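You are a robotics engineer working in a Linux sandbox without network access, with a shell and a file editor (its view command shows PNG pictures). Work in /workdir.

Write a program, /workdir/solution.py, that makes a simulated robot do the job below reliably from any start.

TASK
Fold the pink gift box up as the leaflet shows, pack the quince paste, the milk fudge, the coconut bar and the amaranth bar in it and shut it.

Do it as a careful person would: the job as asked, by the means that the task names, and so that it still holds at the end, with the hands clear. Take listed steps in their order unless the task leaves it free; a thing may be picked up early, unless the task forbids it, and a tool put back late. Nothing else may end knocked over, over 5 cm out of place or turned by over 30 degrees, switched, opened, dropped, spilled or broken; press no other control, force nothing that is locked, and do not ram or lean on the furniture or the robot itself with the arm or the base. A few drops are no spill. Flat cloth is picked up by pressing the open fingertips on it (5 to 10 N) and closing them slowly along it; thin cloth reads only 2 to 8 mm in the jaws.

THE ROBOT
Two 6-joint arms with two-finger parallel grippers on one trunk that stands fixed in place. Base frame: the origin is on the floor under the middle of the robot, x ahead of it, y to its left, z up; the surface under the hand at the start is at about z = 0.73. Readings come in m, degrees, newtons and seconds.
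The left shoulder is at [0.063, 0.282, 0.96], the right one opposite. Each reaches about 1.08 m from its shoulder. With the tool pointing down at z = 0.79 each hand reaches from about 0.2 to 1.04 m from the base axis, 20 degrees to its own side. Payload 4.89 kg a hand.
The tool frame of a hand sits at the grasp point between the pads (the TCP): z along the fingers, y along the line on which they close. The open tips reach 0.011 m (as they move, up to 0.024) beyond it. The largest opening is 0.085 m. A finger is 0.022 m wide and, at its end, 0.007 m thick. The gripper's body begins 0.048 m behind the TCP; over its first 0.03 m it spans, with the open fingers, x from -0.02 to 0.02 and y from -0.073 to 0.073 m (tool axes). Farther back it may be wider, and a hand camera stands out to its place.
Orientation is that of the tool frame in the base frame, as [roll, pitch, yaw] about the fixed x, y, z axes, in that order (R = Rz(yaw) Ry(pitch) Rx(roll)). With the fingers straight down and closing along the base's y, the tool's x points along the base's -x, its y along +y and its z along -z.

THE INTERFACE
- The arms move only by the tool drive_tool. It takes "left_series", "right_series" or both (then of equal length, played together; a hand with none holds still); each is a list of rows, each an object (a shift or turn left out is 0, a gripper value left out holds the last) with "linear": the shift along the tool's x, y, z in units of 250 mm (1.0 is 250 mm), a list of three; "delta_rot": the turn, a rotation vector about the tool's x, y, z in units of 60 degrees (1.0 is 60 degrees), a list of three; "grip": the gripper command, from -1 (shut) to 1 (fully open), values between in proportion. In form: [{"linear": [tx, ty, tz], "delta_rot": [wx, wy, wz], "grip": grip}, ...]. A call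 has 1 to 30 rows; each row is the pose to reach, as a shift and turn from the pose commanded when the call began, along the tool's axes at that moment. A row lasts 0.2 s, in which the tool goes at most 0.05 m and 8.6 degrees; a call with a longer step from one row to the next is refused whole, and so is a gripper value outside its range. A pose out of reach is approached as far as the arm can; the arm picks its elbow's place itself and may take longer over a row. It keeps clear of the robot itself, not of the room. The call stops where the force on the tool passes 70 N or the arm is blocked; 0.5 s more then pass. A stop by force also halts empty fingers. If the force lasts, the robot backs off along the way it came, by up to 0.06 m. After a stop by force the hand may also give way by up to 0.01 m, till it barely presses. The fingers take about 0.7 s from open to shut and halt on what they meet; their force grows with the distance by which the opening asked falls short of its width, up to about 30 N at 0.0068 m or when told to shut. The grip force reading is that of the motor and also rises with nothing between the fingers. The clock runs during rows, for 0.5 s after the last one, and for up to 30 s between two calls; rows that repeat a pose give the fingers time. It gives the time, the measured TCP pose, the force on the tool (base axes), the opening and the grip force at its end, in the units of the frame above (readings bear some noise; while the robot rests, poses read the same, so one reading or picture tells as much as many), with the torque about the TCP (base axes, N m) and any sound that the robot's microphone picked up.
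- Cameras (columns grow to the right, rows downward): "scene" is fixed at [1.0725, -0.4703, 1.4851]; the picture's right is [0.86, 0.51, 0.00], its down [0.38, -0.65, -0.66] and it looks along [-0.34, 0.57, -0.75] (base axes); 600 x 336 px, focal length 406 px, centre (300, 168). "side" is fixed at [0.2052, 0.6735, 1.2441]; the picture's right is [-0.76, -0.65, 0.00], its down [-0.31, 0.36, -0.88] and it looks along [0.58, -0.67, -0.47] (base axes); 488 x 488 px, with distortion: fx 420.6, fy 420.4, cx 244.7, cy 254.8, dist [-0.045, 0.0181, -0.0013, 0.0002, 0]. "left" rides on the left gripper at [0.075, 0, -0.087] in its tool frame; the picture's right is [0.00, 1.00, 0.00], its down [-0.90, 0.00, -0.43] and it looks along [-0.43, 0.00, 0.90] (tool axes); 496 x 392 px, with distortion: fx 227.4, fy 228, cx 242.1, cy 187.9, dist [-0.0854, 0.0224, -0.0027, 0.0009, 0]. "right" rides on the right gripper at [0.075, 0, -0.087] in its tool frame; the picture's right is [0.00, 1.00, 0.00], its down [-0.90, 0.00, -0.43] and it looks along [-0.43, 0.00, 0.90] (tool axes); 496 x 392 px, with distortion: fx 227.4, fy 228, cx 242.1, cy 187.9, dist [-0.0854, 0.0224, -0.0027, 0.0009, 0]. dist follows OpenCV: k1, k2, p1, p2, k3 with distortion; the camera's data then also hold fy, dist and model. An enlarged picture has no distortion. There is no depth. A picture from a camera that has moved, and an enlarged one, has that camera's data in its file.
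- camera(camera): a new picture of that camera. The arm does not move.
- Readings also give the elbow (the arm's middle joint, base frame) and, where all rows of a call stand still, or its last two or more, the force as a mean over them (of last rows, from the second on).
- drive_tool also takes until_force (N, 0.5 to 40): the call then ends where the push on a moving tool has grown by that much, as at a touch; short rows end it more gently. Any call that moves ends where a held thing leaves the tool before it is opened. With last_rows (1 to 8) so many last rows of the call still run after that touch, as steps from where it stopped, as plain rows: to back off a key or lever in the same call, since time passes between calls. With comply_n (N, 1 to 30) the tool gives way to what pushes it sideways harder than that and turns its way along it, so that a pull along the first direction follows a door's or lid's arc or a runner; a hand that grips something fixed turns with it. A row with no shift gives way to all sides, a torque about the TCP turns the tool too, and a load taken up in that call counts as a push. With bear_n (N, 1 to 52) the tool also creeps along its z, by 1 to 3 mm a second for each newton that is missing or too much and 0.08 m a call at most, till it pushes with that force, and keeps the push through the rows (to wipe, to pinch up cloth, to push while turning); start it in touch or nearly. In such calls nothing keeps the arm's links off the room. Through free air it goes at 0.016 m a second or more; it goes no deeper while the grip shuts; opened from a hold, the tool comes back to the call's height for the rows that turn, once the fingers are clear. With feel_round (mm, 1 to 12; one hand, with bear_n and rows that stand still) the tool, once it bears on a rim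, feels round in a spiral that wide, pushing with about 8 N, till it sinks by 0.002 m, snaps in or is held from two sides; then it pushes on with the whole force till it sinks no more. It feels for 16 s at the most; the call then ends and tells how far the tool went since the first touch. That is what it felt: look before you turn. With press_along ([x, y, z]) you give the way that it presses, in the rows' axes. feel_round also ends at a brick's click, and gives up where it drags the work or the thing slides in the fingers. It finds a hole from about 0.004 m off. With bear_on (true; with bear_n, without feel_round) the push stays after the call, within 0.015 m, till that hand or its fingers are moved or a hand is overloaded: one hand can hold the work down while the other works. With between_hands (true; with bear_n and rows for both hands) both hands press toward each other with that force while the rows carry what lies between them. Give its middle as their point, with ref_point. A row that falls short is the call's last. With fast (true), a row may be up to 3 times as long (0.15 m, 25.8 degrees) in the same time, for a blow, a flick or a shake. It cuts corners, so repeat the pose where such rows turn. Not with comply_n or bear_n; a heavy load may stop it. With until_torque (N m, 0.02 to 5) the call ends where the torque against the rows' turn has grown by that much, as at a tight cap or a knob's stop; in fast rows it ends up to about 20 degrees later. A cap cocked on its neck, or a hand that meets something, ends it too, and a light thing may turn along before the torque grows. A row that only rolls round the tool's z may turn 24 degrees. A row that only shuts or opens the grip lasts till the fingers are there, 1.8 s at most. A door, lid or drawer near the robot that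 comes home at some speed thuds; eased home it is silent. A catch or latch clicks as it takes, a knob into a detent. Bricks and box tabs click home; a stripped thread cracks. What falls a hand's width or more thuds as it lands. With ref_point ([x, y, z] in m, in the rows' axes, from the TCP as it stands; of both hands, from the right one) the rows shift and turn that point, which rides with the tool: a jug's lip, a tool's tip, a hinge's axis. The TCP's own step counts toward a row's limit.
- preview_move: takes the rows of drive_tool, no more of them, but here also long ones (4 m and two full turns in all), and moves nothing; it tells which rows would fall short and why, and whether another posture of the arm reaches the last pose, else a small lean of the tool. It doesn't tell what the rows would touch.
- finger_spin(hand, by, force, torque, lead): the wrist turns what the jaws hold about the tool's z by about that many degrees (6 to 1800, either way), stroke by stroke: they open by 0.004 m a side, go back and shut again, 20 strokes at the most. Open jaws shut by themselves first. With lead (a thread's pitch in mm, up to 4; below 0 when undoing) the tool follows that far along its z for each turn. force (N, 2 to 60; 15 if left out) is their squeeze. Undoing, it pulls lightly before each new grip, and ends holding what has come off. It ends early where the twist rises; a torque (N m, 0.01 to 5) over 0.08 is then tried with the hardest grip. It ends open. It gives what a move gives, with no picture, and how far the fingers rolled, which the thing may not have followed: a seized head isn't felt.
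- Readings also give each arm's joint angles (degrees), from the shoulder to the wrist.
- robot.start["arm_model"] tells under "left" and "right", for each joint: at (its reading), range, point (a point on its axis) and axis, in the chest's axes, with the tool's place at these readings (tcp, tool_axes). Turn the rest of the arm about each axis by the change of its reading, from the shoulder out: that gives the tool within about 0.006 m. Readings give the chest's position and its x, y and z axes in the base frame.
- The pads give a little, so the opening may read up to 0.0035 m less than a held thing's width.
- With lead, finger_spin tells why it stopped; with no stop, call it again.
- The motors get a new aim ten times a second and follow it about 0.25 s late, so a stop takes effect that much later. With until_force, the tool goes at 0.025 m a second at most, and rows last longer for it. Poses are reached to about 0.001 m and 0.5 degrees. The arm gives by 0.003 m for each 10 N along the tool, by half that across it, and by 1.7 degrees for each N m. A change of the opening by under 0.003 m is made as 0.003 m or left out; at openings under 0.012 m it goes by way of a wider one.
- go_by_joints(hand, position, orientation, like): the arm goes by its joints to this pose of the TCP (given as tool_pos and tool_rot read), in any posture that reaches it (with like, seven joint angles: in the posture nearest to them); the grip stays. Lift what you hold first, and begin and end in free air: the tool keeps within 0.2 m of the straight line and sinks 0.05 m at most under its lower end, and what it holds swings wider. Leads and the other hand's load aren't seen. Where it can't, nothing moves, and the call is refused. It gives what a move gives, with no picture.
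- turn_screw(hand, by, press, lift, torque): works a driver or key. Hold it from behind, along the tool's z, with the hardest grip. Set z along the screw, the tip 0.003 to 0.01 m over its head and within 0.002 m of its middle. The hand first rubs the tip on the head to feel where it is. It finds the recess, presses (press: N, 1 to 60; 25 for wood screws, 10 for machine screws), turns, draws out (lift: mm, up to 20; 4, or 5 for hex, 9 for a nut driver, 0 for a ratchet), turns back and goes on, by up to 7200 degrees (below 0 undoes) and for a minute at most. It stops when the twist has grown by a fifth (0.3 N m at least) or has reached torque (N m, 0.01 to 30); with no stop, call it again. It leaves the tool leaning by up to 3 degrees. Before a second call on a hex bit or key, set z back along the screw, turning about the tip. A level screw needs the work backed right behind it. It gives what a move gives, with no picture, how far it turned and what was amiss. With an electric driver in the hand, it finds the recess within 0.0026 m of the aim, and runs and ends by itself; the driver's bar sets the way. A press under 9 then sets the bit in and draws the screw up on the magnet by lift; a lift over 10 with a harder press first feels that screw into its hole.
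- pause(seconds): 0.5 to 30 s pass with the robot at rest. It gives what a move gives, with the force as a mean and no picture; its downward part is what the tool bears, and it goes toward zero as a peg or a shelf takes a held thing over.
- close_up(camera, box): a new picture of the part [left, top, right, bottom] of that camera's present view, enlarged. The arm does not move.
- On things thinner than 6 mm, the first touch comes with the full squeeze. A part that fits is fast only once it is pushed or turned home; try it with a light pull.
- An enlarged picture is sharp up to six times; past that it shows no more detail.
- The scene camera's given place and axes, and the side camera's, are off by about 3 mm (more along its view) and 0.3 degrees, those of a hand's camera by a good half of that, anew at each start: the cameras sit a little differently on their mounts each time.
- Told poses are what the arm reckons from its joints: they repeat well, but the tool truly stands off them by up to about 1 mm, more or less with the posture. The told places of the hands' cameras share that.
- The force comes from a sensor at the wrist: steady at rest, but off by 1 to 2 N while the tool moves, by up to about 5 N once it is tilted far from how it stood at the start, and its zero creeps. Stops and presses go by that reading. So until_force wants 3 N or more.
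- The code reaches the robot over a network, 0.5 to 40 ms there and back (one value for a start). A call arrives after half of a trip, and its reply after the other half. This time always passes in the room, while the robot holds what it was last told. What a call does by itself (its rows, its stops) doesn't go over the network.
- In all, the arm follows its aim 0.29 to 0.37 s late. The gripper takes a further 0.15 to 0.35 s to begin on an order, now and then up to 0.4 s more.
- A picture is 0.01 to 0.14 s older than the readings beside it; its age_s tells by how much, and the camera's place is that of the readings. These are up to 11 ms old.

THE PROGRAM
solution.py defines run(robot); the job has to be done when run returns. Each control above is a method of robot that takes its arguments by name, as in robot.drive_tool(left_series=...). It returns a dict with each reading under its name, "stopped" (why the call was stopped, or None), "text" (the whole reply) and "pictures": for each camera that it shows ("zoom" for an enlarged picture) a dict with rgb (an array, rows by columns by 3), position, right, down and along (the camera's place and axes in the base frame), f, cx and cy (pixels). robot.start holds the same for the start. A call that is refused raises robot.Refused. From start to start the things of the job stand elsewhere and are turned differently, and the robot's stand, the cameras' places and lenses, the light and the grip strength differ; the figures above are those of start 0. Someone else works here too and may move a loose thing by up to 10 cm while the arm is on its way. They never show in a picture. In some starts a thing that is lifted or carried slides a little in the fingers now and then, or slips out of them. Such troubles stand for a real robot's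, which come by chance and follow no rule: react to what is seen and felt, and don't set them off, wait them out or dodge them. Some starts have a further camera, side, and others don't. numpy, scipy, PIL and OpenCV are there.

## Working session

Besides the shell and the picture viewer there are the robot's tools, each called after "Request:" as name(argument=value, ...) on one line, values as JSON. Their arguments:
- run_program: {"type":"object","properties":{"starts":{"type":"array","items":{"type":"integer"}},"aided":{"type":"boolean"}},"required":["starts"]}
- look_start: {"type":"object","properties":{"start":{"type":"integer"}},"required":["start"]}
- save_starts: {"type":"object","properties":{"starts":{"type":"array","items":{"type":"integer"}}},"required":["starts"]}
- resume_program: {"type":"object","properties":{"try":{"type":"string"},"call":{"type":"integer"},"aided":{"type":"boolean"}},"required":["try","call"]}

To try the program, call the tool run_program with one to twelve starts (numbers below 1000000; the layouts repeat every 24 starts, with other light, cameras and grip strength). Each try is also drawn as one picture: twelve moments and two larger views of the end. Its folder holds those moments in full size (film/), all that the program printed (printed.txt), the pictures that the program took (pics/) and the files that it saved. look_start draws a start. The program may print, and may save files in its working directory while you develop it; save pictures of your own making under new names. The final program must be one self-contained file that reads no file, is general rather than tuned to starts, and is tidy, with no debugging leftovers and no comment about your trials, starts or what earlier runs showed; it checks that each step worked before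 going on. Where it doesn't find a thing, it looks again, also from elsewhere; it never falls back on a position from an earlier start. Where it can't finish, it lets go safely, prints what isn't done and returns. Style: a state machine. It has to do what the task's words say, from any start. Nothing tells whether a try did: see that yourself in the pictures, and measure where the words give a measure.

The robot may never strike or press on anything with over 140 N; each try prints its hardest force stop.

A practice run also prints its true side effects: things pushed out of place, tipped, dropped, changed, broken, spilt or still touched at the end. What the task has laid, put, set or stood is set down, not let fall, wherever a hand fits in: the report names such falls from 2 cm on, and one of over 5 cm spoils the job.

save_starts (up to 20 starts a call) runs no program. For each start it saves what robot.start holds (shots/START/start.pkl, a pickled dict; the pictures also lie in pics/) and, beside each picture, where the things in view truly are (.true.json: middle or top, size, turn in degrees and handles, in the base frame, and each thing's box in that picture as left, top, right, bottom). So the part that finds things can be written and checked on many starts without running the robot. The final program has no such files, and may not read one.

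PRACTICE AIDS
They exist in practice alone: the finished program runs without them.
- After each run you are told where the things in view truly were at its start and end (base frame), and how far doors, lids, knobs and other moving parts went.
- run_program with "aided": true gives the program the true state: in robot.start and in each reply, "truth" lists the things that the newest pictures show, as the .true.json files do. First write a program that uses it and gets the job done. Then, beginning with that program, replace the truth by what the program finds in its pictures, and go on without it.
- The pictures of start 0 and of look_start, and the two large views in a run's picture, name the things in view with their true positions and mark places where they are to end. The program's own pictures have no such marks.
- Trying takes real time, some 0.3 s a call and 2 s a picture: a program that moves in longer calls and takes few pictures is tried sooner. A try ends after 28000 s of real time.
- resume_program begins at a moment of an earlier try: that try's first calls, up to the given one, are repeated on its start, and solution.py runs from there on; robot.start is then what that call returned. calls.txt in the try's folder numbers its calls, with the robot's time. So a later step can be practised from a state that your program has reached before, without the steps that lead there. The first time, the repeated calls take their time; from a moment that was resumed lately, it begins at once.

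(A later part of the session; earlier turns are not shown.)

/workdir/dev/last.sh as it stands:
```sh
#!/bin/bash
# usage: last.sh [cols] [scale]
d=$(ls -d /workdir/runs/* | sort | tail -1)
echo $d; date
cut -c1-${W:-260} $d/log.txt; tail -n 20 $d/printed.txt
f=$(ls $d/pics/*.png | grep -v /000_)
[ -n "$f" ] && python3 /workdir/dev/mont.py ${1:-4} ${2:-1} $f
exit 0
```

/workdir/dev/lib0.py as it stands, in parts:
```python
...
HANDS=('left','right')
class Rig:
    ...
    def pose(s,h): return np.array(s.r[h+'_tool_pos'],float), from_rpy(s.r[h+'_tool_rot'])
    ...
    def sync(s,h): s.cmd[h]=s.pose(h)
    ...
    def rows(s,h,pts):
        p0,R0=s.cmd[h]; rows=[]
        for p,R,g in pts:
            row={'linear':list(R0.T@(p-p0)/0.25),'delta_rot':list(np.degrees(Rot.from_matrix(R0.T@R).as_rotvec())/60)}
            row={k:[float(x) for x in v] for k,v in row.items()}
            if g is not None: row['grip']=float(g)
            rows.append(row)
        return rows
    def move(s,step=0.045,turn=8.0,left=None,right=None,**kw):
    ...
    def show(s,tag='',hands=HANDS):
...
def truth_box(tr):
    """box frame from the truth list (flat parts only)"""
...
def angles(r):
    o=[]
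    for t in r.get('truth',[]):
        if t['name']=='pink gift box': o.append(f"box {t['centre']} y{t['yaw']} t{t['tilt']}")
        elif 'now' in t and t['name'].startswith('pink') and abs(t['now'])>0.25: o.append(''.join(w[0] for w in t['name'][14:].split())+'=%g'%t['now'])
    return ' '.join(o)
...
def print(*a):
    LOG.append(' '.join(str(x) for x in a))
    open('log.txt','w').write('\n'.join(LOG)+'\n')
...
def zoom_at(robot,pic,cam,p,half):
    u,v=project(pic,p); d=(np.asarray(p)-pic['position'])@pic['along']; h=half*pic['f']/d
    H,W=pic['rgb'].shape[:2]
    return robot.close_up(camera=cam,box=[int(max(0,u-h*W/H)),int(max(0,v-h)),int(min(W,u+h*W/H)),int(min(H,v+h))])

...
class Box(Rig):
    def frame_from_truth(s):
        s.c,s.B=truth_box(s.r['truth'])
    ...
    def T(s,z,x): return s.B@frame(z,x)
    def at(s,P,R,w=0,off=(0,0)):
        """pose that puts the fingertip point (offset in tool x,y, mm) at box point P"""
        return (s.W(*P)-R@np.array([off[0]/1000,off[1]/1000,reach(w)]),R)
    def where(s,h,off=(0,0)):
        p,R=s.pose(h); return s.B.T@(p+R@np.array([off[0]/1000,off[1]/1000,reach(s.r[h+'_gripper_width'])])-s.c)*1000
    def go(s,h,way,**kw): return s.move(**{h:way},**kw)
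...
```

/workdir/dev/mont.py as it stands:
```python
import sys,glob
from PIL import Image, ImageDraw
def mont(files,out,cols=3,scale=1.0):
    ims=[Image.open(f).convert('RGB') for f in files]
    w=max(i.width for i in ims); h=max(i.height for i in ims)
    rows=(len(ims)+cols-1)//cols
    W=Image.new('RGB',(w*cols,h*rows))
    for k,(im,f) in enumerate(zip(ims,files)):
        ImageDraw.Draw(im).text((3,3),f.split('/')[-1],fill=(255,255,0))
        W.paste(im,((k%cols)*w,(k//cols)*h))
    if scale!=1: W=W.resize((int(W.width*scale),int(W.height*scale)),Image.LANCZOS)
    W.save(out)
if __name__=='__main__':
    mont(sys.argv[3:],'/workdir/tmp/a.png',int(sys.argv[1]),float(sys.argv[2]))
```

```bash
mkdir -p /workdir/src; cd /workdir; cat > dev/geo.py <<'EOF'
"""offline geometry: blank, gripper, arms, clearance, drawing"""
import numpy as np, math, cv2, pickle
from scipy.spatial.transform import Rotation as Rot
from scipy.spatial import cKDTree
np.set_printoptions(suppress=True,linewidth=200,precision=1)
def rot(axis,deg):
    axis=np.asarray(axis,float); return Rot.from_rotvec(axis/np.linalg.norm(axis)*math.radians(deg)).as_matrix()
def unit(v): v=np.asarray(v,float); return v/np.linalg.norm(v)
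def frame(z,x):
    z=unit(z); x=np.asarray(x,float); x=unit(x-z*(x@z)); return np.column_stack([x,np.cross(z,x),z])
def rect(x0,x1,y0,y1): return [(x0,y0),(x1,y0),(x1,y1),(x0,y1)]
def arc(cx,cy,r,a0,a1,n=5): return [(cx+r*math.cos(math.radians(a)),cy+r*math.sin(math.radians(a))) for a in np.linspace(a0,a1,n)]
PAN={'base':(None,None,None,rect(-85.85,85.85,-53.4,53.4)),
 'front':('base',(0,-53.4),(0,-1),[(-83.4,-53.4),(-83.4,-105.7)]+arc(0,-105.7,11,180,0,7)+[(83.4,-105.7),(83.4,-53.4)]),
 'back':('base',(0,53.4),(0,1),rect(-83.4,83.4,53.4,105.8)),
 'lid':('back',(0,105.8),(0,1),rect(-77.8,77.8,105.8,210.3)),
 'flap':('lid',(0,210.3),(0,1),[(73.6,210.3)]+arc(49.6,232.7,24,0,90)+arc(-49.6,232.7,24,90,180)+[(-73.6,210.3)])}
for s,n in((1,'R'),(-1,'L')):
    m=lambda pts,t=1:[(s*x,t*y) for x,y in pts]
    ear=[(83.4,55.5),(129,56),(132.7,59.7),(132.7,88),(108,102),(83.4,104)]
    PAN['fear'+n]=('front',(s*83.4,0),(s,0),m(ear,-1)); PAN['bear'+n]=('back',(s*83.4,0),(s,0),m(ear))
    PAN['outer'+n]=('base',(s*85.85,0),(s,0),m(rect(85.85,137.8,-54.3,54.3)))
    PAN['top'+n]=('outer'+n,(s*137.8,0),(s,0),m(rect(137.8,142.65,-51.5,51.5)))
    half=[(142.65,51.3),(192.8,48.2),(192.8,37.5),(194.6,37.5),(194.6,18.5),(192.8,18.5)]
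    PAN['inner'+n]=('top'+n,(s*142.65,0),(s,0),m(half)+m(half[::-1],-1))
    PAN['wing'+n]=('lid',(s*77.8,0),(s,0),m([(77.8,107.8),(85,108.8),(92,112.7),(99.5,119),(107,128.5),(114,140),(121.5,152),(121.5,189.5),(77.8,205.5)]))
def frames(ang):
    F={}
    for n,(par,pv,out,poly) in PAN.items():
        if par is None: F[n]=(np.eye(3),np.array([0,0,0.8])); continue
        R,t=F[par]; Q=rot(np.cross((*out,0),(0,0,1)),ang.get(n,0)); p=np.array((*pv,0.))
        F[n]=(R@Q,t+R@(p-Q@p))
    return F
def polys(ang):
    F=frames(ang); return {n:np.array([(*p,0) for p in PAN[n][3]])@F[n][0].T+F[n][1] for n in PAN}
_S={}
def samples(n):
    if n not in _S:
        P=np.array(PAN[n][3],np.float32); lo=P.min(0);hi=P.max(0)
        g=[(x,y,0) for x in np.arange(lo[0],hi[0],3) for y in np.arange(lo[1],hi[1],3) if cv2.pointPolygonTest(P,(float(x),float(y)),False)>0]
        for a,b in zip(P,np.roll(P,-1,0)):
            k=int(np.linalg.norm(b-a)/1.5)+1; g+=[(*(a+(b-a)*i/k),0) for i in range(k)]
        _S[n]=np.array(g,float)
    return _S[n]
def reach(w): return 24.3-(58-math.sqrt(58**2-(w/2-5)**2))
def gboxes(w=0):
    """boxes in the tool frame, origin at the tip"""
    r=reach(w); h=w/2; B=[]
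    for s in(1,-1):
        yy=lambda a,b:sorted((s*a,s*b))
        B.append(('pad',(-11,11),yy(h,h+6.5),(-37.5,0)))
        B.append(('sup',(-7.5,7.5),yy(h+5,h+13),(-40,-6.5)))
        k=w/85
        steps=[(-38,-44,h+2,h+26),(-44,-52,h*0.8+3,h*0.93+33),(-52,-62,h*0.6+3,h*0.75+42),(-62,-72,h*0.4+3,h*0.55+51),(-72,-82,0,h*0.35+60)]
        for z1,z0,y0,y1 in steps: B.append(('link',(-14,14) if z1>-45 else (-19.5,19.5),yy(y0,min(75,y1)),(z0,z1)))
    B.append(('knuck',(-19.5,19.5),(-63-8*k,63+8*k),(-r-75,-82)))
    B.append(('palm',(-30,30),(-50,50),(-r-100,-r-75)))
    B.append(('body',(-37.5,37.5),(-37.5,37.5),(-r-190,-r-100)))
    B.append(('box',(-55,-32),(-15,15),(-r-122,-r-85)))
    B.append(('cam',(60,100),(-20,20),(-r-120,-r-78)))
    B.append(('brk',(30,70),(-15,15),(-r-125,-r-105)))
    B.append(('wrist',(-50,50),(-50,50),(-r-300,-r-190)))
    return [(n,np.array([x[0],y[0],z[0]]),np.array([x[1],y[1],z[1]])) for n,x,y,z in B]
def sdist(P,lo,hi):
    q=np.maximum(lo-P,P-hi); return np.linalg.norm(np.maximum(q,0),axis=1)+np.minimum(q.max(1),0)
def gpts(w):
    out=[]
    for n,lo,hi in gboxes(w):
        ax=[np.linspace(lo[i],hi[i],max(2,int((hi[i]-lo[i])/7)+1)) for i in range(3)]
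        G=np.stack(np.meshgrid(*ax),-1).reshape(-1,3); out.append((n,G[((G==lo)|(G==hi)).any(1)]))
    return out
def clear(tip,R,w,ang,lim=8):
    """list of (distance, gripper part, panel) under lim; box frame mm"""
    F=frames(ang); o=[]
    for n in PAN:
        P=(samples(n)@F[n][0].T+F[n][1]-tip)@R
        d={}
        for g,lo,hi in gboxes(w): d[g]=min(d.get(g,1e9),sdist(P,lo,hi).min()-0.8)
        o+=[(round(v,1),g,n) for g,v in d.items() if v<lim]
    d={}
    for g,P in gpts(w): d[g]=min(d.get(g,1e9),(P@R.T+tip)[:,2].min())
    o+=[(round(v,1),g,'table') for g,v in d.items() if v<lim]
    return [(float(a),b,c) for a,b,c in sorted(o)]
def between(A,B):
    best=(1e9,)
    for g,P in gpts(A[2]):
        Q=(P@A[1].T+A[0]-B[0])@B[1]
        for g2,lo,hi in gboxes(B[2]): best=min(best,(round(float(sdist(Q,lo,hi).min()),1),g,g2))
    return best
def draw(ang,tools,views=((0,-1,0.05),(1,0,0.05),(0.001,-0.001,1),(0.6,-1,0.7)),scale=1.1,size=(480,400),centre=(0,0,110)):
    faces=[(p,(200,170,240) if n!='base' else (170,140,210)) for n,p in polys(ang).items()]
    for tip,R,w in tools:
        for n,lo,hi in gboxes(w):
            C=np.array([[(lo,hi)[i][0],(lo,hi)[j][1],(lo,hi)[k][2]] for i in(0,1) for j in(0,1) for k in(0,1)])@R.T+tip
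            for f in((0,1,3,2),(4,5,7,6),(0,1,5,4),(2,3,7,6),(0,2,6,4),(1,3,7,5)): faces.append((C[list(f)],(90,200,90) if n=='cam' else(140,140,140)))
    ims=[]
    for v in views:
        v=unit(v); r=unit(np.cross((0,0,1),v)); u=np.cross(v,r); im=np.full((size[1],size[0],3),255,np.uint8)
        for P,c in sorted(faces,key=lambda f:f[0].mean(0)@v):
            q=np.int32(np.c_[(P-centre)@r*scale+size[0]/2,-(P-centre)@u*scale+size[1]/2]*8)
            o=im.copy(); cv2.fillPoly(o,[q],c,cv2.LINE_AA,3); im=cv2.addWeighted(o,.6,im,.4,0); cv2.polylines(im,[q],True,(0,0,0),1,cv2.LINE_AA,3)
        ims.append(im)
    return np.hstack(ims)
class Arm:
    def __init__(s,start,h):
        m=start['arm_model'][h]; k=[0,1,3,4,5,6]; C=np.array(start['chest axes']).T; c=np.array(start['chest position'])
        s.at=np.array(m['at'])[k]; s.rng=np.array(m['range'])[k]; s.pt=np.array(m['point'])[k]@C.T+c; s.ax=np.array(m['axis'])[k]@C.T
        s.tcp=C@m['tcp']+c; s.R=C@np.array(m['tool_axes']).T
    def fk(s,q):
        R=np.eye(3);t=np.zeros(3);P=[];A=[]
        for p,a,d in zip(s.pt,s.ax,q-s.at):
            P.append(R@p+t);A.append(R@a); Q=rot(a,d); t=t+R@(p-Q@p); R=R@Q
        return R@s.tcp+t,R@s.R,np.array(P),np.array(A)
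    def ik(s,p,R,q=None):
        q=s.at.copy() if q is None else q.copy()
        for i in range(80):
            p0,R0,P,A=s.fk(q); e=np.r_[p-p0,0.3*Rot.from_matrix(R@R0.T).as_rotvec()]
            if np.linalg.norm(e)<2e-4: return q
            J=np.r_[np.cross(A,p0-P).T,0.3*A.T]; d=np.degrees(J.T@np.linalg.solve(J@J.T+2e-4*np.eye(6),e))
            q=np.clip(q+d*min(1,15/np.abs(d).max()),s.rng[:,0],s.rng[:,1])
        return None
EOF
cat > tmp/d1.py <<'EOF'
import sys; sys.path.insert(0,'/workdir/dev')
from geo import *
def tool(P,z,x,off=(0,0),w=0):
    R=frame(z,x); return (np.array(P,float)-R@np.array([*off,0]),R,w)
t=lambda d:math.tan(math.radians(d))
ims=[]
# front wall overfold
ang={'front':107}
H=tool((-25,15,1.6),(t(35),0,-1),(0,-1,0),(0,6.5)); W=tool((25,-43,38),(-t(10),t(10),-1),(0,-1,0),(-11,0))
print(clear(*H,ang),clear(*W,ang),between(H,W)); ims.append(draw(ang,[H,W]))
ang={'front':89,'back':107,'lid':13,'flap':4}
H=tool((-45,-20,1.6),(t(40),0,-1),(0,-1,0),(0,6.5)); W=tool((20,-30,168),(0,0,-1),(0,-1,0),(11,0))
print(clear(*H,ang),clear(*W,ang),between(H,W)); ims.append(draw(ang,[H,W]))
cv2.imwrite('/workdir/tmp/a.png',np.vstack(ims))
EOF
python3 tmp/d1.py
```

```text
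[(0.4, 'pad', 'base'), (1.6, 'pad', 'table'), (1.7, 'sup', 'base'), (3.2, 'sup', 'table')] [(-0.1, 'pad', 'front'), (5.6, 'sup', 'front')] (35.2, 'palm', 'link')
[(-19.2, 'body', 'wingL'), (-11.2, 'palm', 'wingL'), (-9.2, 'palm', 'lid'), (-5.5, 'box', 'wingL'), (-1.2, 'knuck', 'lid'), (0.6, 'pad', 'base'), (1.3, 'sup', 'base'), (1.6, 'pad', 'table'), (2.4, 'sup', 'table'), (4.7, 'link', 'lid'), (5.8, 'knuck', 'wingL')] [(1.2, 'pad', 'flap'), (7.6, 'sup', 'flap')] (81.5, 'knuck', 'sup')
```

View /workdir/tmp/a.png

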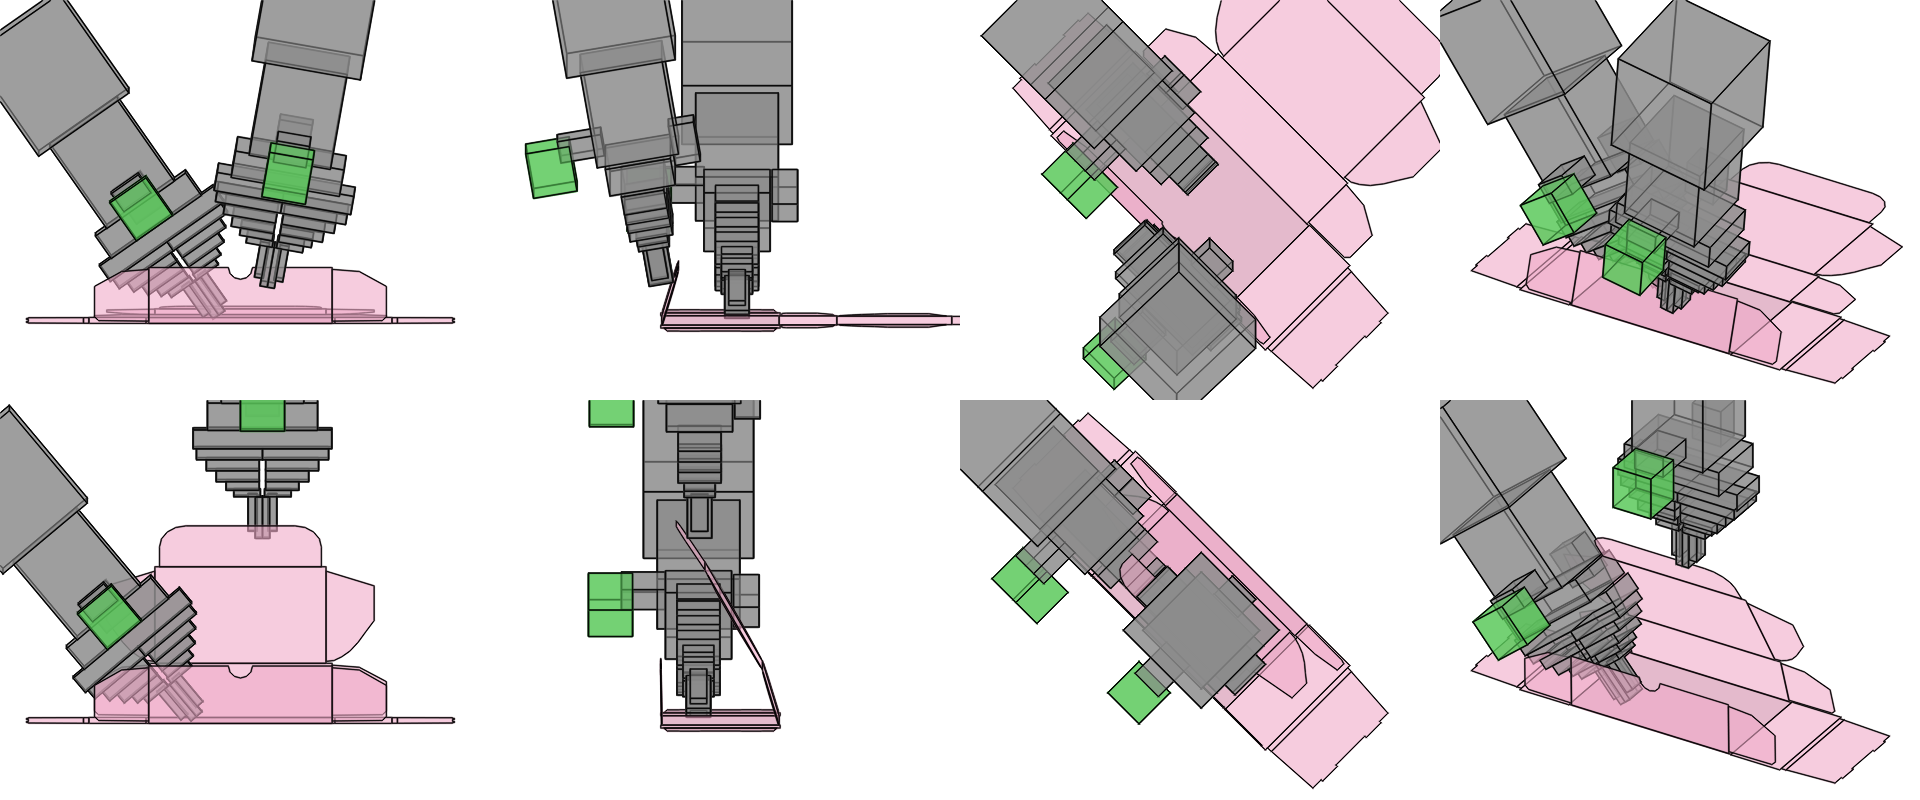

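```bash
cd /workdir; cat >> dev/geo.py <<'EOF'
t=lambda d:math.tan(math.radians(d))
def lean(tilt,az,cam):
    """tool whose body leans by tilt toward azimuth az (deg, box frame), camera toward azimuth cam"""
    a=math.radians(az); c=math.radians(cam)
    Q=rot((-math.sin(a),math.cos(a),0),tilt)
    return Q@frame((0,0,-1),(math.cos(c),math.sin(c),0))
def lowest(R,w=0):
    C=np.array([(x,y,0) for x in(-11,11) for y in(-6.5-w/2,6.5+w/2)])@R.T
    k=C[:,2]<C[:,2].min()+0.05; return C[k].mean(0)
def cloud(angs,skip=('base',),step=2):
    return np.vstack([(samples(n)@F[n][0].T+F[n][1])[::step] for F in map(frames,angs) for n in PAN if n not in skip and np.abs(F[n][0]-np.eye(3)).max()>1e-6])
def gap(tip,R,w,C,skip=()):
    P=(C-tip)@R; return min(sdist(P,lo,hi).min() for g,lo,hi in gboxes(w) if g not in skip)-0.8
def floor(tip,R,w,skip=('pad','sup')):
    return min((tip[2]+np.minimum(R[2]*lo,R[2]*hi).sum()) for g,lo,hi in gboxes(w) if g not in skip)-1.6
EOF
cat > tmp/d2.py <<'EOF'
import sys; sys.path.insert(0,'/workdir/dev')
from geo import *
import itertools
C=cloud([{'back':90,'front':a} for a in(70,90,108)],step=3)
W=[(np.array(P,float),lean(tl,0,-90),0) for P,tl in(((25,-54,38),12),((25,-117,0),12))]
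res=[]
for X,Y,tilt,az,cam in itertools.product((-40,-20),(-15,-5,5),(25,35),(180,195,210),(-90,-110,-130,-150)):
    R=lean(tilt,az,cam); tip=np.array((X,Y,1.6))-lowest(R)
    g=min(gap(tip,R,0,C),floor(tip,R,0))
    res.append((round(g,1),X,Y,tilt,az,cam,tip,R))
res.sort(key=lambda r:-r[0])
for r in res[:14]: print(r[:6],between((r[6],r[7],0),W[0]))
EOF
time python3 tmp/d2.py
```

```text
(np.float64(13.7), -40, 5, 35, 210, -90) (11.5, 'knuck', 'link')
(np.float64(10.1), -40, -5, 25, 210, -90) (0.5, 'knuck', 'link')
(np.float64(9.3), -20, -5, 25, 210, -90) (-4.3, 'palm', 'link')
(np.float64(8.5), -20, -5, 35, 195, -90) (3.3, 'knuck', 'link')
(np.float64(8.3), -40, -5, 35, 195, -90) (16.1, 'knuck', 'link')
(np.float64(8.2), -40, 5, 25, 210, -110) (1.3, 'knuck', 'link')
(np.float64(7.9), -20, 5, 25, 210, -110) (-4.5, 'knuck', 'link')
(np.float64(7.7), -20, 5, 35, 210, -90) (-2.3, 'knuck', 'link')
(np.float64(6.5), -40, -15, 25, 195, -90) (1.6, 'knuck', 'link')
(np.float64(6.5), -40, -5, 35, 195, -110) (14.9, 'knuck', 'link')
(np.float64(6.5), -20, -5, 35, 195, -110) (1.4, 'knuck', 'link')
(np.float64(6.0), -20, -15, 25, 195, -90) (-2.8, 'palm', 'link')
(np.float64(6.0), -20, 5, 25, 210, -90) (-4.2, 'palm', 'link')
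(np.float64(5.9), -40, 5, 25, 210, -90) (7.5, 'knuck', 'link')
real	0m2.491s
user	0m2.654s
sys	0m0.032s
```

```bash
cd /workdir; cat > dev/lib1.py <<'EOF'
def lean(tilt,az,cam):
    a=math.radians(az); c=math.radians(cam)
    return rot((-math.sin(a),math.cos(a),0),tilt)@frame((0,0,-1),(math.cos(c),math.sin(c),0))
def corner(R,d,w=0):
    """tool-frame offset (mm) of the fingertip's farthest point along box direction d"""
    C=np.array([(x,y,0) for x in(-11,11) for y in(-6.5-w*500,6.5+w*500)]); s=C@R.T@unit(d)
    return C[s>s.max()-0.3].mean(0)[:2]
def sind(a): return math.sin(math.radians(a))
def cosd(a): return math.cos(math.radians(a))
class X(Box):
    def P(s,P,R,d=(0,0,-1),w=0):
        return s.at(P,s.B@R,w,corner(R,d,w))
    def pt(s,h,R,d): return s.where(h,corner(R,d))
    def bear(s,h,n,rows=8,**kw):
        R=s.cmd[h][1]
        s.r=s.robot.drive_tool(**{h+'_series':[{'linear':[0,0,0],'delta_rot':[0,0,0]}]*rows},bear_n=n,press_along=[float(v) for v in R.T@[0,0,-1]],**kw)
        s.sync(h)
    def hold(s,h,Xp,Yp,R,n=25,via=()):
        s.go(h,list(via)+[s.P((Xp,Yp,90),R)+(-1,),s.P((Xp,Yp,6),R)])
        s.bear(h,n,bear_on=True); s.show('hold',[h])
    def up(s,h,dz=0.1):
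        p,R=s.pose(h); s.sync(h); s.go(h,[(p+[0,0,dz],R)])
    def edge(s,h,R,out,along,hinge,L,start):
        """touch the table beyond the free edge, then the edge; returns the contact point"""
        out=np.array((*out,0.)); d=-out+(0,0,-0.01)
        base=np.array((*along,0.))+out*hinge
        s.go(h,[s.P(base+out*(L+start)+(0,0,60),R,d)+(-1,),s.P(base+out*(L+start)+(0,0,5),R,d)])
        s.go(h,[s.P(base+out*(L+start)+(0,0,-5),R,d)],step=0.002,until_force=4); s.show('table',[h])
        z0=s.pt(h,R,d)[2]+0.25
        s.go(h,[s.P(base+out*(L+start)+(0,0,z0),R,d),s.P(base+out*(L-5)+(0,0,z0),R,d)],step=0.0015,until_force=5); s.show('edge',[h])
        t=s.pt(h,R,d); print('   contact',np.round(t,1),'z0',round(z0,2),'edge off',round((t-base)@out-L,2))
        t[2]=z0
        return t,out,d
    def snap(s,*cams):
        T={}
        for c in cams:
            r=s.robot.camera(camera=c)
            for t in r.get('truth',[]): T[t['name']]=t
        print('   ',angles({'truth':list(T.values())})); return list(T.values())
    def allangles(s): return s.snap('side','scene')
EOF
cat > dev/e5.py <<'EOF'
def run(robot):
    g=X(robot); g.frame_from_truth()
    RL=lean(8,180,-90); RR=lean(8,0,-90)
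    a=(-112,15); b=(112,15)
    g.move(left=[g.P((*a,90),RL)+(-1,),g.P((*a,6),RL)],right=[g.P((*b,90),RR)+(-1,),g.P((*b,6),RR)])
    g.bear('left',12); g.show('l'); g.bear('right',12); g.show('r')
    c0,B0=g.c,g.B; c1=np.array([0.645,-0.07,0.73]); yaw0=math.degrees(math.atan2(B0[1,0],B0[0,0])); dy=-105-yaw0
    still=[{'linear':[0,0,0],'delta_rot':[0,0,0]}]
    way={}
    for h in HANDS:
        p,R=g.cmd[h]
        way[h]=[(c0+(c1-c0)*k+rot((0,0,1),dy*k)@(p-c0),rot((0,0,1),dy*k)@R) for k in np.linspace(0,1,16)[1:]]
    g.move(**way,bear_n=12); g.show('dragged'); print(g.r['text'][-600:])
    g.move(**{h:[(g.pose(h)[0]+[0,0,0.15],g.pose(h)[1])] for h in HANDS if g.sync(h) is None}); 
    T=g.snap('left','right','side'); g.c,g.B=truth_box(T); print(g.c,math.degrees(math.atan2(g.B[1,0],g.B[0,0])))
    # back wall
    R=lean(0,0,-90); H=lean(35,-110,-110)
    g.go('right',[g.P((150,200,150),R)])
    g.hold('left',0,-15,H)
    L=203.3
    t,out,d=g.edge('right',R,(0,1),(30,0),53.4,L,4)
    def arc(a,r): return g.P(t-out*L+out*r*cosd(a)+(0,0,r*sind(a)),R,d)
    g.go('right',[arc(0,L-1.5)]); g.show('pre')
    for a,e in((3,1.6),(7,1.9),(12,2.4),(20,3.2),(30,4)):
        g.go('right',[arc(a,L-e)],step=0.006); g.show(f'a{a}')
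    g.allangles()
    for a0,a1,e0,e1 in((30,60,4,12),(60,90,12,15)):
        g.go('right',[arc(a,L-e) for a,e in zip(np.linspace(a0,a1,8),np.linspace(e0,e1,8))]); g.show(f'a{a1}'); g.allangles()
EOF
cat dev/lib0.py dev/lib1.py dev/e5.py > solution.py
```

```text
(no output)
```

Request:
run_program(starts=[7], aided=true)

```text
start 7: the program ran to its end; ended at 39 s after 28 calls; force stops 0; side effects: sweets box is still touched; picture: runs/012_start7/film.png
truly, at the start (base frame, m): pink gift box middle [0.775, -0.052, 0.731], turned -98.0 degrees; quince paste middle [0.608, 0.176, 0.739], turned 96.0 degrees; pink gift box inside top [0.779, -0.052, 0.732], turned -98.0 degrees; milk fudge middle [0.85, -0.25, 0.739], turned -138.0 degrees; coconut bar middle [0.983, -0.207, 0.739], turned 64.0 degrees; amaranth bar middle [0.685, 0.267, 0.739], turned 85.0 degrees; brass wing nut middle [0.79, 0.397, 0.83], turned -90.0 degrees; pink gift box right front ear middle [0.683, -0.146, 0.731], turned to -0.0 degrees (shut 90.0, open 0.0); pink gift box right inner wall middle [0.751, -0.218, 0.731], turned to 0.0 degrees (shut 90.0, open 0.0); pink gift box right wall top middle [0.755, -0.191, 0.731], turned to 0.0 degrees (shut 90.0, open 0.0); pink gift box right outer wall middle [0.759, -0.163, 0.731], turned to -0.0 degrees (shut 90.0, open 0.0); mill bridge middle [0.79, 0.461, 0.819], turned -90.0 degrees; pink gift box left front ear middle [0.714, 0.065, 0.731], turned to -0.0 degrees (shut 90.0, open 0.0); pink gift box front wall middle [0.697, -0.04, 0.731], turned to 0.0 degrees (shut 90.0, open 0.0); pink gift box left inner wall middle [0.8, 0.114, 0.731], turned to 0.0 degrees (shut 90.0, open 0.0); pink gift box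 left wall top middle [0.796, 0.087, 0.731], turned to 0.0 degrees (shut 90.0, open 0.0)
truly, at the end (base frame, m): pink gift box middle [0.651, -0.069, 0.731], turned -104.0 degrees; quince paste middle [0.608, 0.176, 0.739], turned 96.0 degrees; pink gift box inside top [0.655, -0.07, 0.732], turned -104.0 degrees; milk fudge middle [0.847, -0.254, 0.739], turned -134.0 degrees; coconut bar middle [0.983, -0.207, 0.739], turned 64.0 degrees; amaranth bar middle [0.685, 0.267, 0.739], turned 85.0 degrees; pink gift box front wall middle [0.575, -0.05, 0.731], turned to 0.0 degrees (shut 90.0, open 0.0); pink gift box back wall middle [0.729, -0.088, 0.731], turned to -0.0 degrees (shut 90.0, open 0.0); pink gift box left outer wall middle [0.678, 0.039, 0.731], turned to 0.0 degrees (shut 90.0, open 0.0); pink gift box right outer wall middle [0.624, -0.178, 0.731], turned to 0.0 degrees (shut 90.0, open 0.0); pink gift box left front ear middle [0.601, 0.053, 0.731], turned to 0.0 degrees (shut 90.0, open 0.0); pink gift box right front ear middle [0.55, -0.154, 0.731], turned to 0.0 degrees (shut 90.0, open 0.0); pink gift box left wall top middle [0.685, 0.067, 0.731], turned to 0.1 degrees (shut 90.0, open 0.0); pink gift box right wall top middle [0.618, -0.205, 0.731], turned to 0.1 degrees (shut 90.0, open 0.0); pink gift box left back ear middle [0.753, 0.016, 0.731], turned to 0.0 degrees (shut 90.0, open 0.0); pink gift box right back ear middle [0.701, -0.191, 0.731], turned to 0.0 degrees (shut 90.0, open 0.0)
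truly, parts that move: pink gift box right front ear turns from 90 (shut) to 0 (open) degrees: -0 at the start, -0 to -0 on the way, 0 at the end; pink gift box right inner wall turns from 90 (shut) to 0 (open) degrees: 0 at the start, 0 to 0 on the way, -0 at the end; pink gift box right wall top turns from 90 (shut) to 0 (open) degrees: 0 at the start, 0 to 0.1 on the way, 0.1 at the end; pink gift box right outer wall turns from 90 (shut) to 0 (open) degrees: -0 at the start, -0 to -0 on the way, 0 at the end; pink gift box left front ear turns from 90 (shut) to 0 (open) degrees: -0 at the start, -0 to -0 on the way, 0 at the end; pink gift box front wall turns from 90 (shut) to 0 (open) degrees: 0 at the start, 0 to 0 on the way, 0 at the end; pink gift box left inner wall turns from 90 (shut) to 0 (open) degrees: 0 at the start, 0 to 0 on the way, -0 at the end; pink gift box left wall top turns from 90 (shut) to 0 (open) degrees: 0 at the start, 0 to 0.1 on the way, 0.1 at the end
```

```bash
cd /workdir; W=330 dev/last.sh 3 0.9
```

```text
/workdir/runs/012_start7
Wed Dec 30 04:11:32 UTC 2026
[5.0] l | l t=[-105.6   14.8    1.9] e=[0. 0. 0.] F=[-1.  -4.2 13. ] | r t=[105.8  14.7   7.7] e=[ 0.2 -0.3  0.7] F=[ 0.8  0.3 -0.3] box [0.776, -0.052, 0.731] y-98.0 t0
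[7.4] r | l t=[-105.6   14.9    1.9] e=[0. 0. 0.] F=[-0.6 -3.1 12.3] | r t=[105.7  14.3   1.6] e=[0. 0. 0.] F=[ 1.2 -5.4 10.8] box [0.776, -0.052, 0.731] y-98.0 t0
[11.1] dragged | l t=[-67.3 -95.9   1.9] e=[-0.9  3.3  0.1] F=[-3.3  3.  11.7] | r t=[ 142.7 -119.9    1.7] e=[-0.8  3.9  0.1] F=[-0.6  6.6 13.9] box [0.654, -0.069, 0.731] y-104.0 t0
130.8, 82.3, 3.7]
left_elbow: [0.3568, 0.3119, 1.2438]
right_tool_pos: [0.6346, -0.1789, 0.7555]
right_tool_rot: [171.7, 0.7, 165.1]
right_ft_force: [6.6, -0.4, 13.9]
right_ft_torque: [0.04, -0.03, 0.01]
right_gripper_width: 0.0
right_grip_force: 12.4
right_joint angles: [7.4, 36.3, 0.0, 107.1, 147.1, 82.5, 22.5]
right_elbow: [0.3088, -0.381, 1.303]
left joints allow a turn about the tool's z of: [170.0, -170.0]
right joints allow a turn about the tool's z of: [150.0, -190.0]
chest position: [-0.0003, 0.0003, 0.9599]
chest axes: [[1.0, 0.0, 0.0004], [0.0, 1.0, -0.0001], [-0.0004, 0.0001, 1.0]]
    box [0.651, -0.069, 0.731] y-104.0 t0
[ 0.65128571 -0.06904762  0.73      ] -103.91286391946225
[18.8] hold | l t=[ 4.6 -9.5  7.7] e=[0. 0. 0.] F=[-0.9 -2.5 23.6] box [0.651, -0.069, 0.731] y-104.0 t0
[21.9] table | r t=[ 31.  267.5   1.3] e=[0. 0. 0.] F=[ 1.1 -1.8  2.8] box [0.651, -0.069, 0.731] y-104.0 t0 tf=-0.4
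[25.3] edge | r t=[ 30.6 263.1   1.6] e=[ 0.4  0.3 -0.1] F=[-0.  -1.1  3.6] box [0.651, -0.069, 0.731] y-104.0 t0 tf=-0.3
   contact [ 30.6 252.1   1.6] z0 1.76 edge off -4.62
[26.2] pre | l t=[ 4.7 -9.4  7.7] e=[0.1 0.  0. ] F=[-1.  -2.6 25.6] | r t=[ 31.  262.8   1.6] e=[ 0.3  1.1 -0.1] F=[-0.9  1.4  3. ] box [0.651, -0.069, 0.731] y-104.0 t0 tf=-0.3
[27.3] a3 | l t=[ 4.7 -9.4  7.7] e=[0.1 0.  0. ] F=[-1.1 -2.3 25.4] | r t=[ 31.3 262.   10.8] e=[ 0.5  0.7 -1.5] F=[ 0.5  0.2 -0.2] box [0.651, -0.069, 0.731] y-104.0 t0 tf=-0.3
[28.6] a7 | l t=[ 4.7 -9.4  7.7] e=[0.1 0.  0. ] F=[-1.1 -2.9 25.7] | r t=[ 31.6 260.4  24.8] e=[ 0.8  0.6 -1.5] F=[ 0.3  0.4 -0.8] box [0.651, -0.069, 0.731] y-104.0 t0 tf=-0.3
[29.9] a12 | l t=[ 4.7 -9.4  7.7] e=[0.1 0.  0. ] F=[-1.4 -2.8 25.6] | r t=[ 31.  257.   42.1] e=[ 0.2  0.6 -1.4] F=[ 0.2  0.6 -0.3] box [0.651, -0.069, 0.731] y-104.0 t0 tf=-0.3
[31.8] a20 | l t=[ 4.7 -9.4  7.7] e=[0.1 0.  0. ] F=[-1.2 -2.6 25.6] | r t=[ 31.4 248.2  68.8] e=[ 0.6  0.3 -1.4] F=[ 0.4  0.6 -1. ] box [0.651, -0.069, 0.731] y-104.0 t0 tf=-0.3
[33.7] a30 | l t=[ 4.7 -9.4  7.7] e=[0.1 0.  0. ] F=[-1.2 -2.7 25.5] | r t=[ 31.  232.7 100.1] e=[ 0.2  0.3 -1.3] F=[ 0.5  0.9 -0.2] box [0.651, -0.069, 0.731] y-104.0 t0 tf=-0.3
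    box [0.651, -0.069, 0.731] y-104.0 t0 tf=-0.3
[36.0] a60 | l t=[ 4.7 -9.4  7.7] e=[0.1 0.  0. ] F=[-1.4 -2.3 25.5] | r t=[ 31.  155.1 165. ] e=[ 0.2 -0.5 -2.4] F=[-0.2  0.7  0.4] box [0.651, -0.069, 0.731] y-104.0 t0
    box [0.651, -0.069, 0.731] y-104.0 t0
[38.6] a90 | l t=[ 4.7 -9.4  7.7] e=[0.1 0.  0. ] F=[-1.2 -2.3 25.6] | r t=[ 30.1  59.7 187.4] e=[-0.7 -0.2 -2.6] F=[ 0.2  0.3 -0.4] box [0.651, -0.069, 0.731] y-104.0 t0
    box [0.651, -0.069, 0.731] y-104.0 t0
```

```bash
cd /workdir; python3 - <<'EOF'
s=open('dev/lib1.py').read()
s=s.replace("""        s.go(h,list(via)+[s.P((Xp,Yp,90),R)+(-1,),s.P((Xp,Yp,6),R)])
""","""        s.fly(h,list(via)+[s.P((Xp,Yp,90),R)+(-1,),s.P((Xp,Yp,15),R)]); s.fly(h,[s.P((Xp,Yp,6),R)])
""")
s=s.replace("""    def up(s,h,dz=0.1):
        p,R=s.pose(h); s.sync(h); s.go(h,[(p+[0,0,dz],R)])
""","""    def fly(s,h,way,**kw):
        s.go(h,way,**kw); s.sync(h)
    def up(s,h,dz=0.1):
        p,R=s.pose(h); s.sync(h); s.fly(h,[(p+[0,0,dz],R)])
""")
s=s.replace("""        s.go(h,[s.P(base+out*(L+start)+(0,0,60),R,d)+(-1,),s.P(base+out*(L+start)+(0,0,5),R,d)])
        s.go(h,[s.P(base+out*(L+start)+(0,0,-5),R,d)],step""","""        s.fly(h,[s.P(base+out*(L+start)+(0,0,60),R,d)+(-1,),s.P(base+out*(L+start)+(0,0,9),R,d)])
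        s.go(h,[s.P(base+out*(L+start)+(0,0,4),R,d),s.P(base+out*(L+start)+(0,0,-5),R,d)],step""")
open('dev/lib1.py','w').write(s)
s=open('dev/e5.py').read()
s=s.replace("    T=g.snap('left','right','side')","    [g.sync(h) for h in HANDS]\n    T=g.snap('left','right','side')")
open('dev/e5.py','w').write(s)
EOF
cat dev/lib0.py dev/lib1.py dev/e5.py > solution.py; cut -c1-150 runs/012_start7/calls.txt | head -12
```

```text
1 2.7 s drive_tool
2 5.0 s drive_tool
3 7.4 s drive_tool
4 11.1 s drive_tool
5 12.6 s drive_tool
6 12.6 s camera
7 12.6 s camera
8 12.7 s camera
9 14.4 s drive_tool
10 16.5 s drive_tool
11 18.8 s drive_tool
12 20.7 s drive_tool
```

Request:
run_program(starts=[7], aided=true)

```text
start 7: the program ran to its end; ended at 40 s after 29 calls; force stops 0; side effects: sweets box is still touched; picture: runs/013_start7/film.png
truly, at the start (base frame, m): pink gift box middle [0.775, -0.052, 0.731], turned -98.0 degrees; quince paste middle [0.608, 0.176, 0.739], turned 96.0 degrees; pink gift box inside top [0.779, -0.052, 0.732], turned -98.0 degrees; milk fudge middle [0.85, -0.25, 0.739], turned -138.0 degrees; coconut bar middle [0.983, -0.207, 0.739], turned 64.0 degrees; amaranth bar middle [0.685, 0.267, 0.739], turned 85.0 degrees; brass wing nut middle [0.79, 0.397, 0.83], turned -90.0 degrees; pink gift box right front ear middle [0.683, -0.146, 0.731], turned to -0.0 degrees (shut 90.0, open 0.0); pink gift box right inner wall middle [0.751, -0.218, 0.731], turned to 0.0 degrees (shut 90.0, open 0.0); pink gift box right wall top middle [0.755, -0.191, 0.731], turned to 0.0 degrees (shut 90.0, open 0.0); pink gift box right outer wall middle [0.759, -0.163, 0.731], turned to -0.0 degrees (shut 90.0, open 0.0); mill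 bridge middle [0.79, 0.461, 0.819], turned -90.0 degrees; pink gift box left front ear middle [0.714, 0.065, 0.731], turned to -0.0 degrees (shut 90.0, open 0.0); pink gift box front wall middle [0.697, -0.04, 0.731], turned to 0.0 degrees (shut 90.0, open 0.0); pink gift box left inner wall middle [0.8, 0.114, 0.731], turned to 0.0 degrees (shut 90.0, open 0.0); pink gift box left wall top middle [0.796, 0.087, 0.731], turned to 0.0 degrees (shut 90.0, open 0.0)
truly, at the end (base frame, m): pink gift box middle [0.651, -0.068, 0.731], turned -104.0 degrees; quince paste middle [0.608, 0.176, 0.739], turned 96.0 degrees; pink gift box inside top [0.655, -0.069, 0.732], turned -104.0 degrees; milk fudge middle [0.848, -0.253, 0.739], turned -136.0 degrees; coconut bar middle [0.983, -0.207, 0.739], turned 64.0 degrees; amaranth bar middle [0.685, 0.267, 0.739], turned 85.0 degrees; pink gift box front wall middle [0.574, -0.05, 0.731], turned to 0.0 degrees (shut 90.0, open 0.0); pink gift box back wall middle [0.728, -0.087, 0.731], turned to -0.0 degrees (shut 90.0, open 0.0); pink gift box left outer wall middle [0.677, 0.04, 0.731], turned to 0.0 degrees (shut 90.0, open 0.0); pink gift box right outer wall middle [0.624, -0.177, 0.731], turned to 0.0 degrees (shut 90.0, open 0.0); pink gift box left front ear middle [0.6, 0.054, 0.731], turned to 0.0 degrees (shut 90.0, open 0.0); pink gift box right front ear middle [0.55, -0.154, 0.731], turned to 0.0 degrees (shut 90.0, open 0.0); pink gift box left wall top middle [0.684, 0.068, 0.731], turned to 0.1 degrees (shut 90.0, open 0.0); pink gift box left back ear middle [0.752, 0.017, 0.731], turned to 0.0 degrees (shut 90.0, open 0.0); pink gift box right wall top middle [0.618, -0.205, 0.731], turned to 0.1 degrees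 (shut 90.0, open 0.0); pink gift box right back ear middle [0.701, -0.19, 0.731], turned to 0.0 degrees (shut 90.0, open 0.0)
truly, parts that move: pink gift box right front ear turns from 90 (shut) to 0 (open) degrees: -0 at the start, -0 to -0 on the way, 0 at the end; pink gift box right inner wall turns from 90 (shut) to 0 (open) degrees: 0 at the start, 0 to 0 on the way, -0 at the end; pink gift box right wall top turns from 90 (shut) to 0 (open) degrees: 0 at the start, 0 to 0.1 on the way, 0.1 at the end; pink gift box right outer wall turns from 90 (shut) to 0 (open) degrees: -0 at the start, -0 to -0 on the way, 0 at the end; pink gift box left front ear turns from 90 (shut) to 0 (open) degrees: -0 at the start, -0 to -0 on the way, 0 at the end; pink gift box front wall turns from 90 (shut) to 0 (open) degrees: 0 at the start, 0 to 0 on the way, 0 at the end; pink gift box left inner wall turns from 90 (shut) to 0 (open) degrees: 0 at the start, 0 to 0 on the way, -0 at the end; pink gift box left wall top turns from 90 (shut) to 0 (open) degrees: 0 at the start, 0 to 0.1 on the way, 0.1 at the end
```

```bash
cd /workdir; W=330 dev/last.sh 3 0.9 | tail -n 22
```

```text
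right_elbow: [0.3091, -0.381, 1.303]
left joints allow a turn about the tool's z of: [170.0, -170.0]
right joints allow a turn about the tool's z of: [150.0, -190.0]
chest position: [-0.0004, 0.0003, 0.9601]
chest axes: [[1.0, 0.0, 0.0004], [0.0, 1.0, -0.0001], [-0.0004, 0.0001, 1.0]]
    box [0.651, -0.068, 0.731] y-104.0 t0
[ 0.65052381 -0.06819048  0.73      ] -103.64659047370006
[19.7] hold | l t=[ 3.6 -5.6  7.9] e=[0. 0. 0.] F=[-1.4 -3.8 24.6] box [0.651, -0.068, 0.731] y-104.0 t0
[23.8] table | r t=[ 30.1 271.6  -0.1] e=[0. 0. 0.] F=[-0.3  1.3  1.9] box [0.651, -0.068, 0.731] y-104.0 t0
[25.7] edge | r t=[ 29.5 268.4   0.4] e=[0. 0. 0.] F=[ 0.6  0.9 -0.2] box [0.651, -0.068, 0.731] y-104.0 t0
   contact [ 29.5 257.4   0.3] z0 0.15 edge off 0.69
[26.6] pre | l t=[ 3.7 -5.5  7.9] e=[0.1 0.1 0. ] F=[-1.  -3.8 24.4] | r t=[ 30.  268.3   0.1] e=[ 0.6  1.5 -0. ] F=[-0.5  6.2  0.2] box [0.651, -0.068, 0.731] y-104.0 t0
[27.7] a3 | l t=[ 3.7 -5.5  7.9] e=[0.1 0.1 0. ] F=[-1.2 -4.2 24.8] | r t=[ 30.  268.   10.7] e=[0.5 1.6 0. ] F=[ 0.6  4.4 -0.8] box [0.651, -0.068, 0.731] y-104.0 t0 bw=1.4 l=2.1
[29.0] a7 | l t=[ 3.7 -5.5  7.9] e=[0.1 0.1 0. ] F=[-1.3 -3.9 24.3] | r t=[ 30.1 266.6  24.2] e=[ 0.5  1.8 -0.5] F=[ 0.9  4.1 -0.5] box [0.651, -0.068, 0.731] y-104.0 t0 tf=0.9 bw=3.1 l=4.7
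[30.3] a12 | l t=[ 3.7 -5.5  7.9] e=[0.1 0.1 0. ] F=[-1.1 -3.7 24.4] | r t=[ 30.1 261.1  41.4] e=[ 0.6 -0.2 -0.5] F=[ 0.8  0.5 -0.6] box [0.651, -0.068, 0.731] y-104.0 t0 tf=0.9 l=0.3
[32.0] a20 | l t=[ 3.7 -5.5  7.9] e=[0.1 0.1 0. ] F=[-1.3 -3.6 24.3] | r t=[ 29.5 253.1  67.9] e=[-0.   0.3 -0.7] F=[ 0.7 -0.  -0.4] box [0.651, -0.068, 0.731] y-104.0 t0 tf=0.9 l=0.3
[33.9] a30 | l t=[ 3.7 -5.5  7.9] e=[0.1 0.1 0. ] F=[-1.4 -3.5 24.5] | r t=[ 30.1 238.5  99.3] e=[ 0.5  1.1 -0.5] F=[-0.1  0.1 -0.3] box [0.651, -0.068, 0.731] y-104.0 t0 tf=0.9
    box [0.651, -0.068, 0.731] y-104.0 t0 tf=0.9
[37.2] a60 | l t=[ 3.7 -5.5  7.9] e=[0.1 0.1 0. ] F=[-1.  -3.8 24.7] | r t=[ 29.8 162.4 165.6] e=[ 0.3  2.  -0.2] F=[ 0.8  0.4 -0.3] box [0.651, -0.068, 0.731] y-104.0 t0
    box [0.651, -0.068, 0.731] y-104.0 t0
[39.6] a90 | l t=[ 3.7 -5.4  7.9] e=[0.  0.2 0. ] F=[-1.  -3.6 24.4] | r t=[ 30.2  66.5 189. ] e=[0.7 1.7 0.6] F=[-0.2  0.7 -0.6] box [0.651, -0.068, 0.731] y-104.0 t0
    box [0.651, -0.068, 0.731] y-104.0 t0
```

```bash
cd /workdir; cut -c1-150 runs/013_start7/calls.txt | sed -n 9,20p; cat > dev/e6.py <<'EOF'
def run(robot):
    g=X(robot); g.c=np.array([0.65052,-0.06819,0.73]); g.B=rot((0,0,1),-103.65)
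    R=lean(0,0,-90)
    L=203.3
    t,out,d=g.edge('right',R,(0,1),(30,0),53.4,L,4)
    def arc(a,r): return g.P(t-out*L+out*r*cosd(a)+(0,0,r*sind(a)),R,d)
    g.go('right',[arc(0,L-1.5)]); g.show('pre',['right'])
    for a in (3,5,7,8,9,10,11,12,14,16,18,20):
        e=1.4+a*0.08
        g.go('right',[arc(a,L-e)],step=0.006); g.show(f'a{a}',['right'])
        if a in(7,10):
            pic=g.pic('right'); zoom_at(robot,pic,'right',g.W(*g.pt('right',R,d)),0.03)
EOF
cat dev/lib0.py dev/lib1.py dev/e6.py > solution.py
```

```text
9 14.4 s drive_tool
10 16.5 s drive_tool
11 17.4 s drive_tool
12 19.7 s drive_tool
13 21.8 s drive_tool
14 23.8 s drive_tool
15 25.7 s drive_tool
16 26.6 s drive_tool
17 27.7 s drive_tool
18 29.0 s drive_tool
19 30.3 s drive_tool
20 32.0 s drive_tool
```

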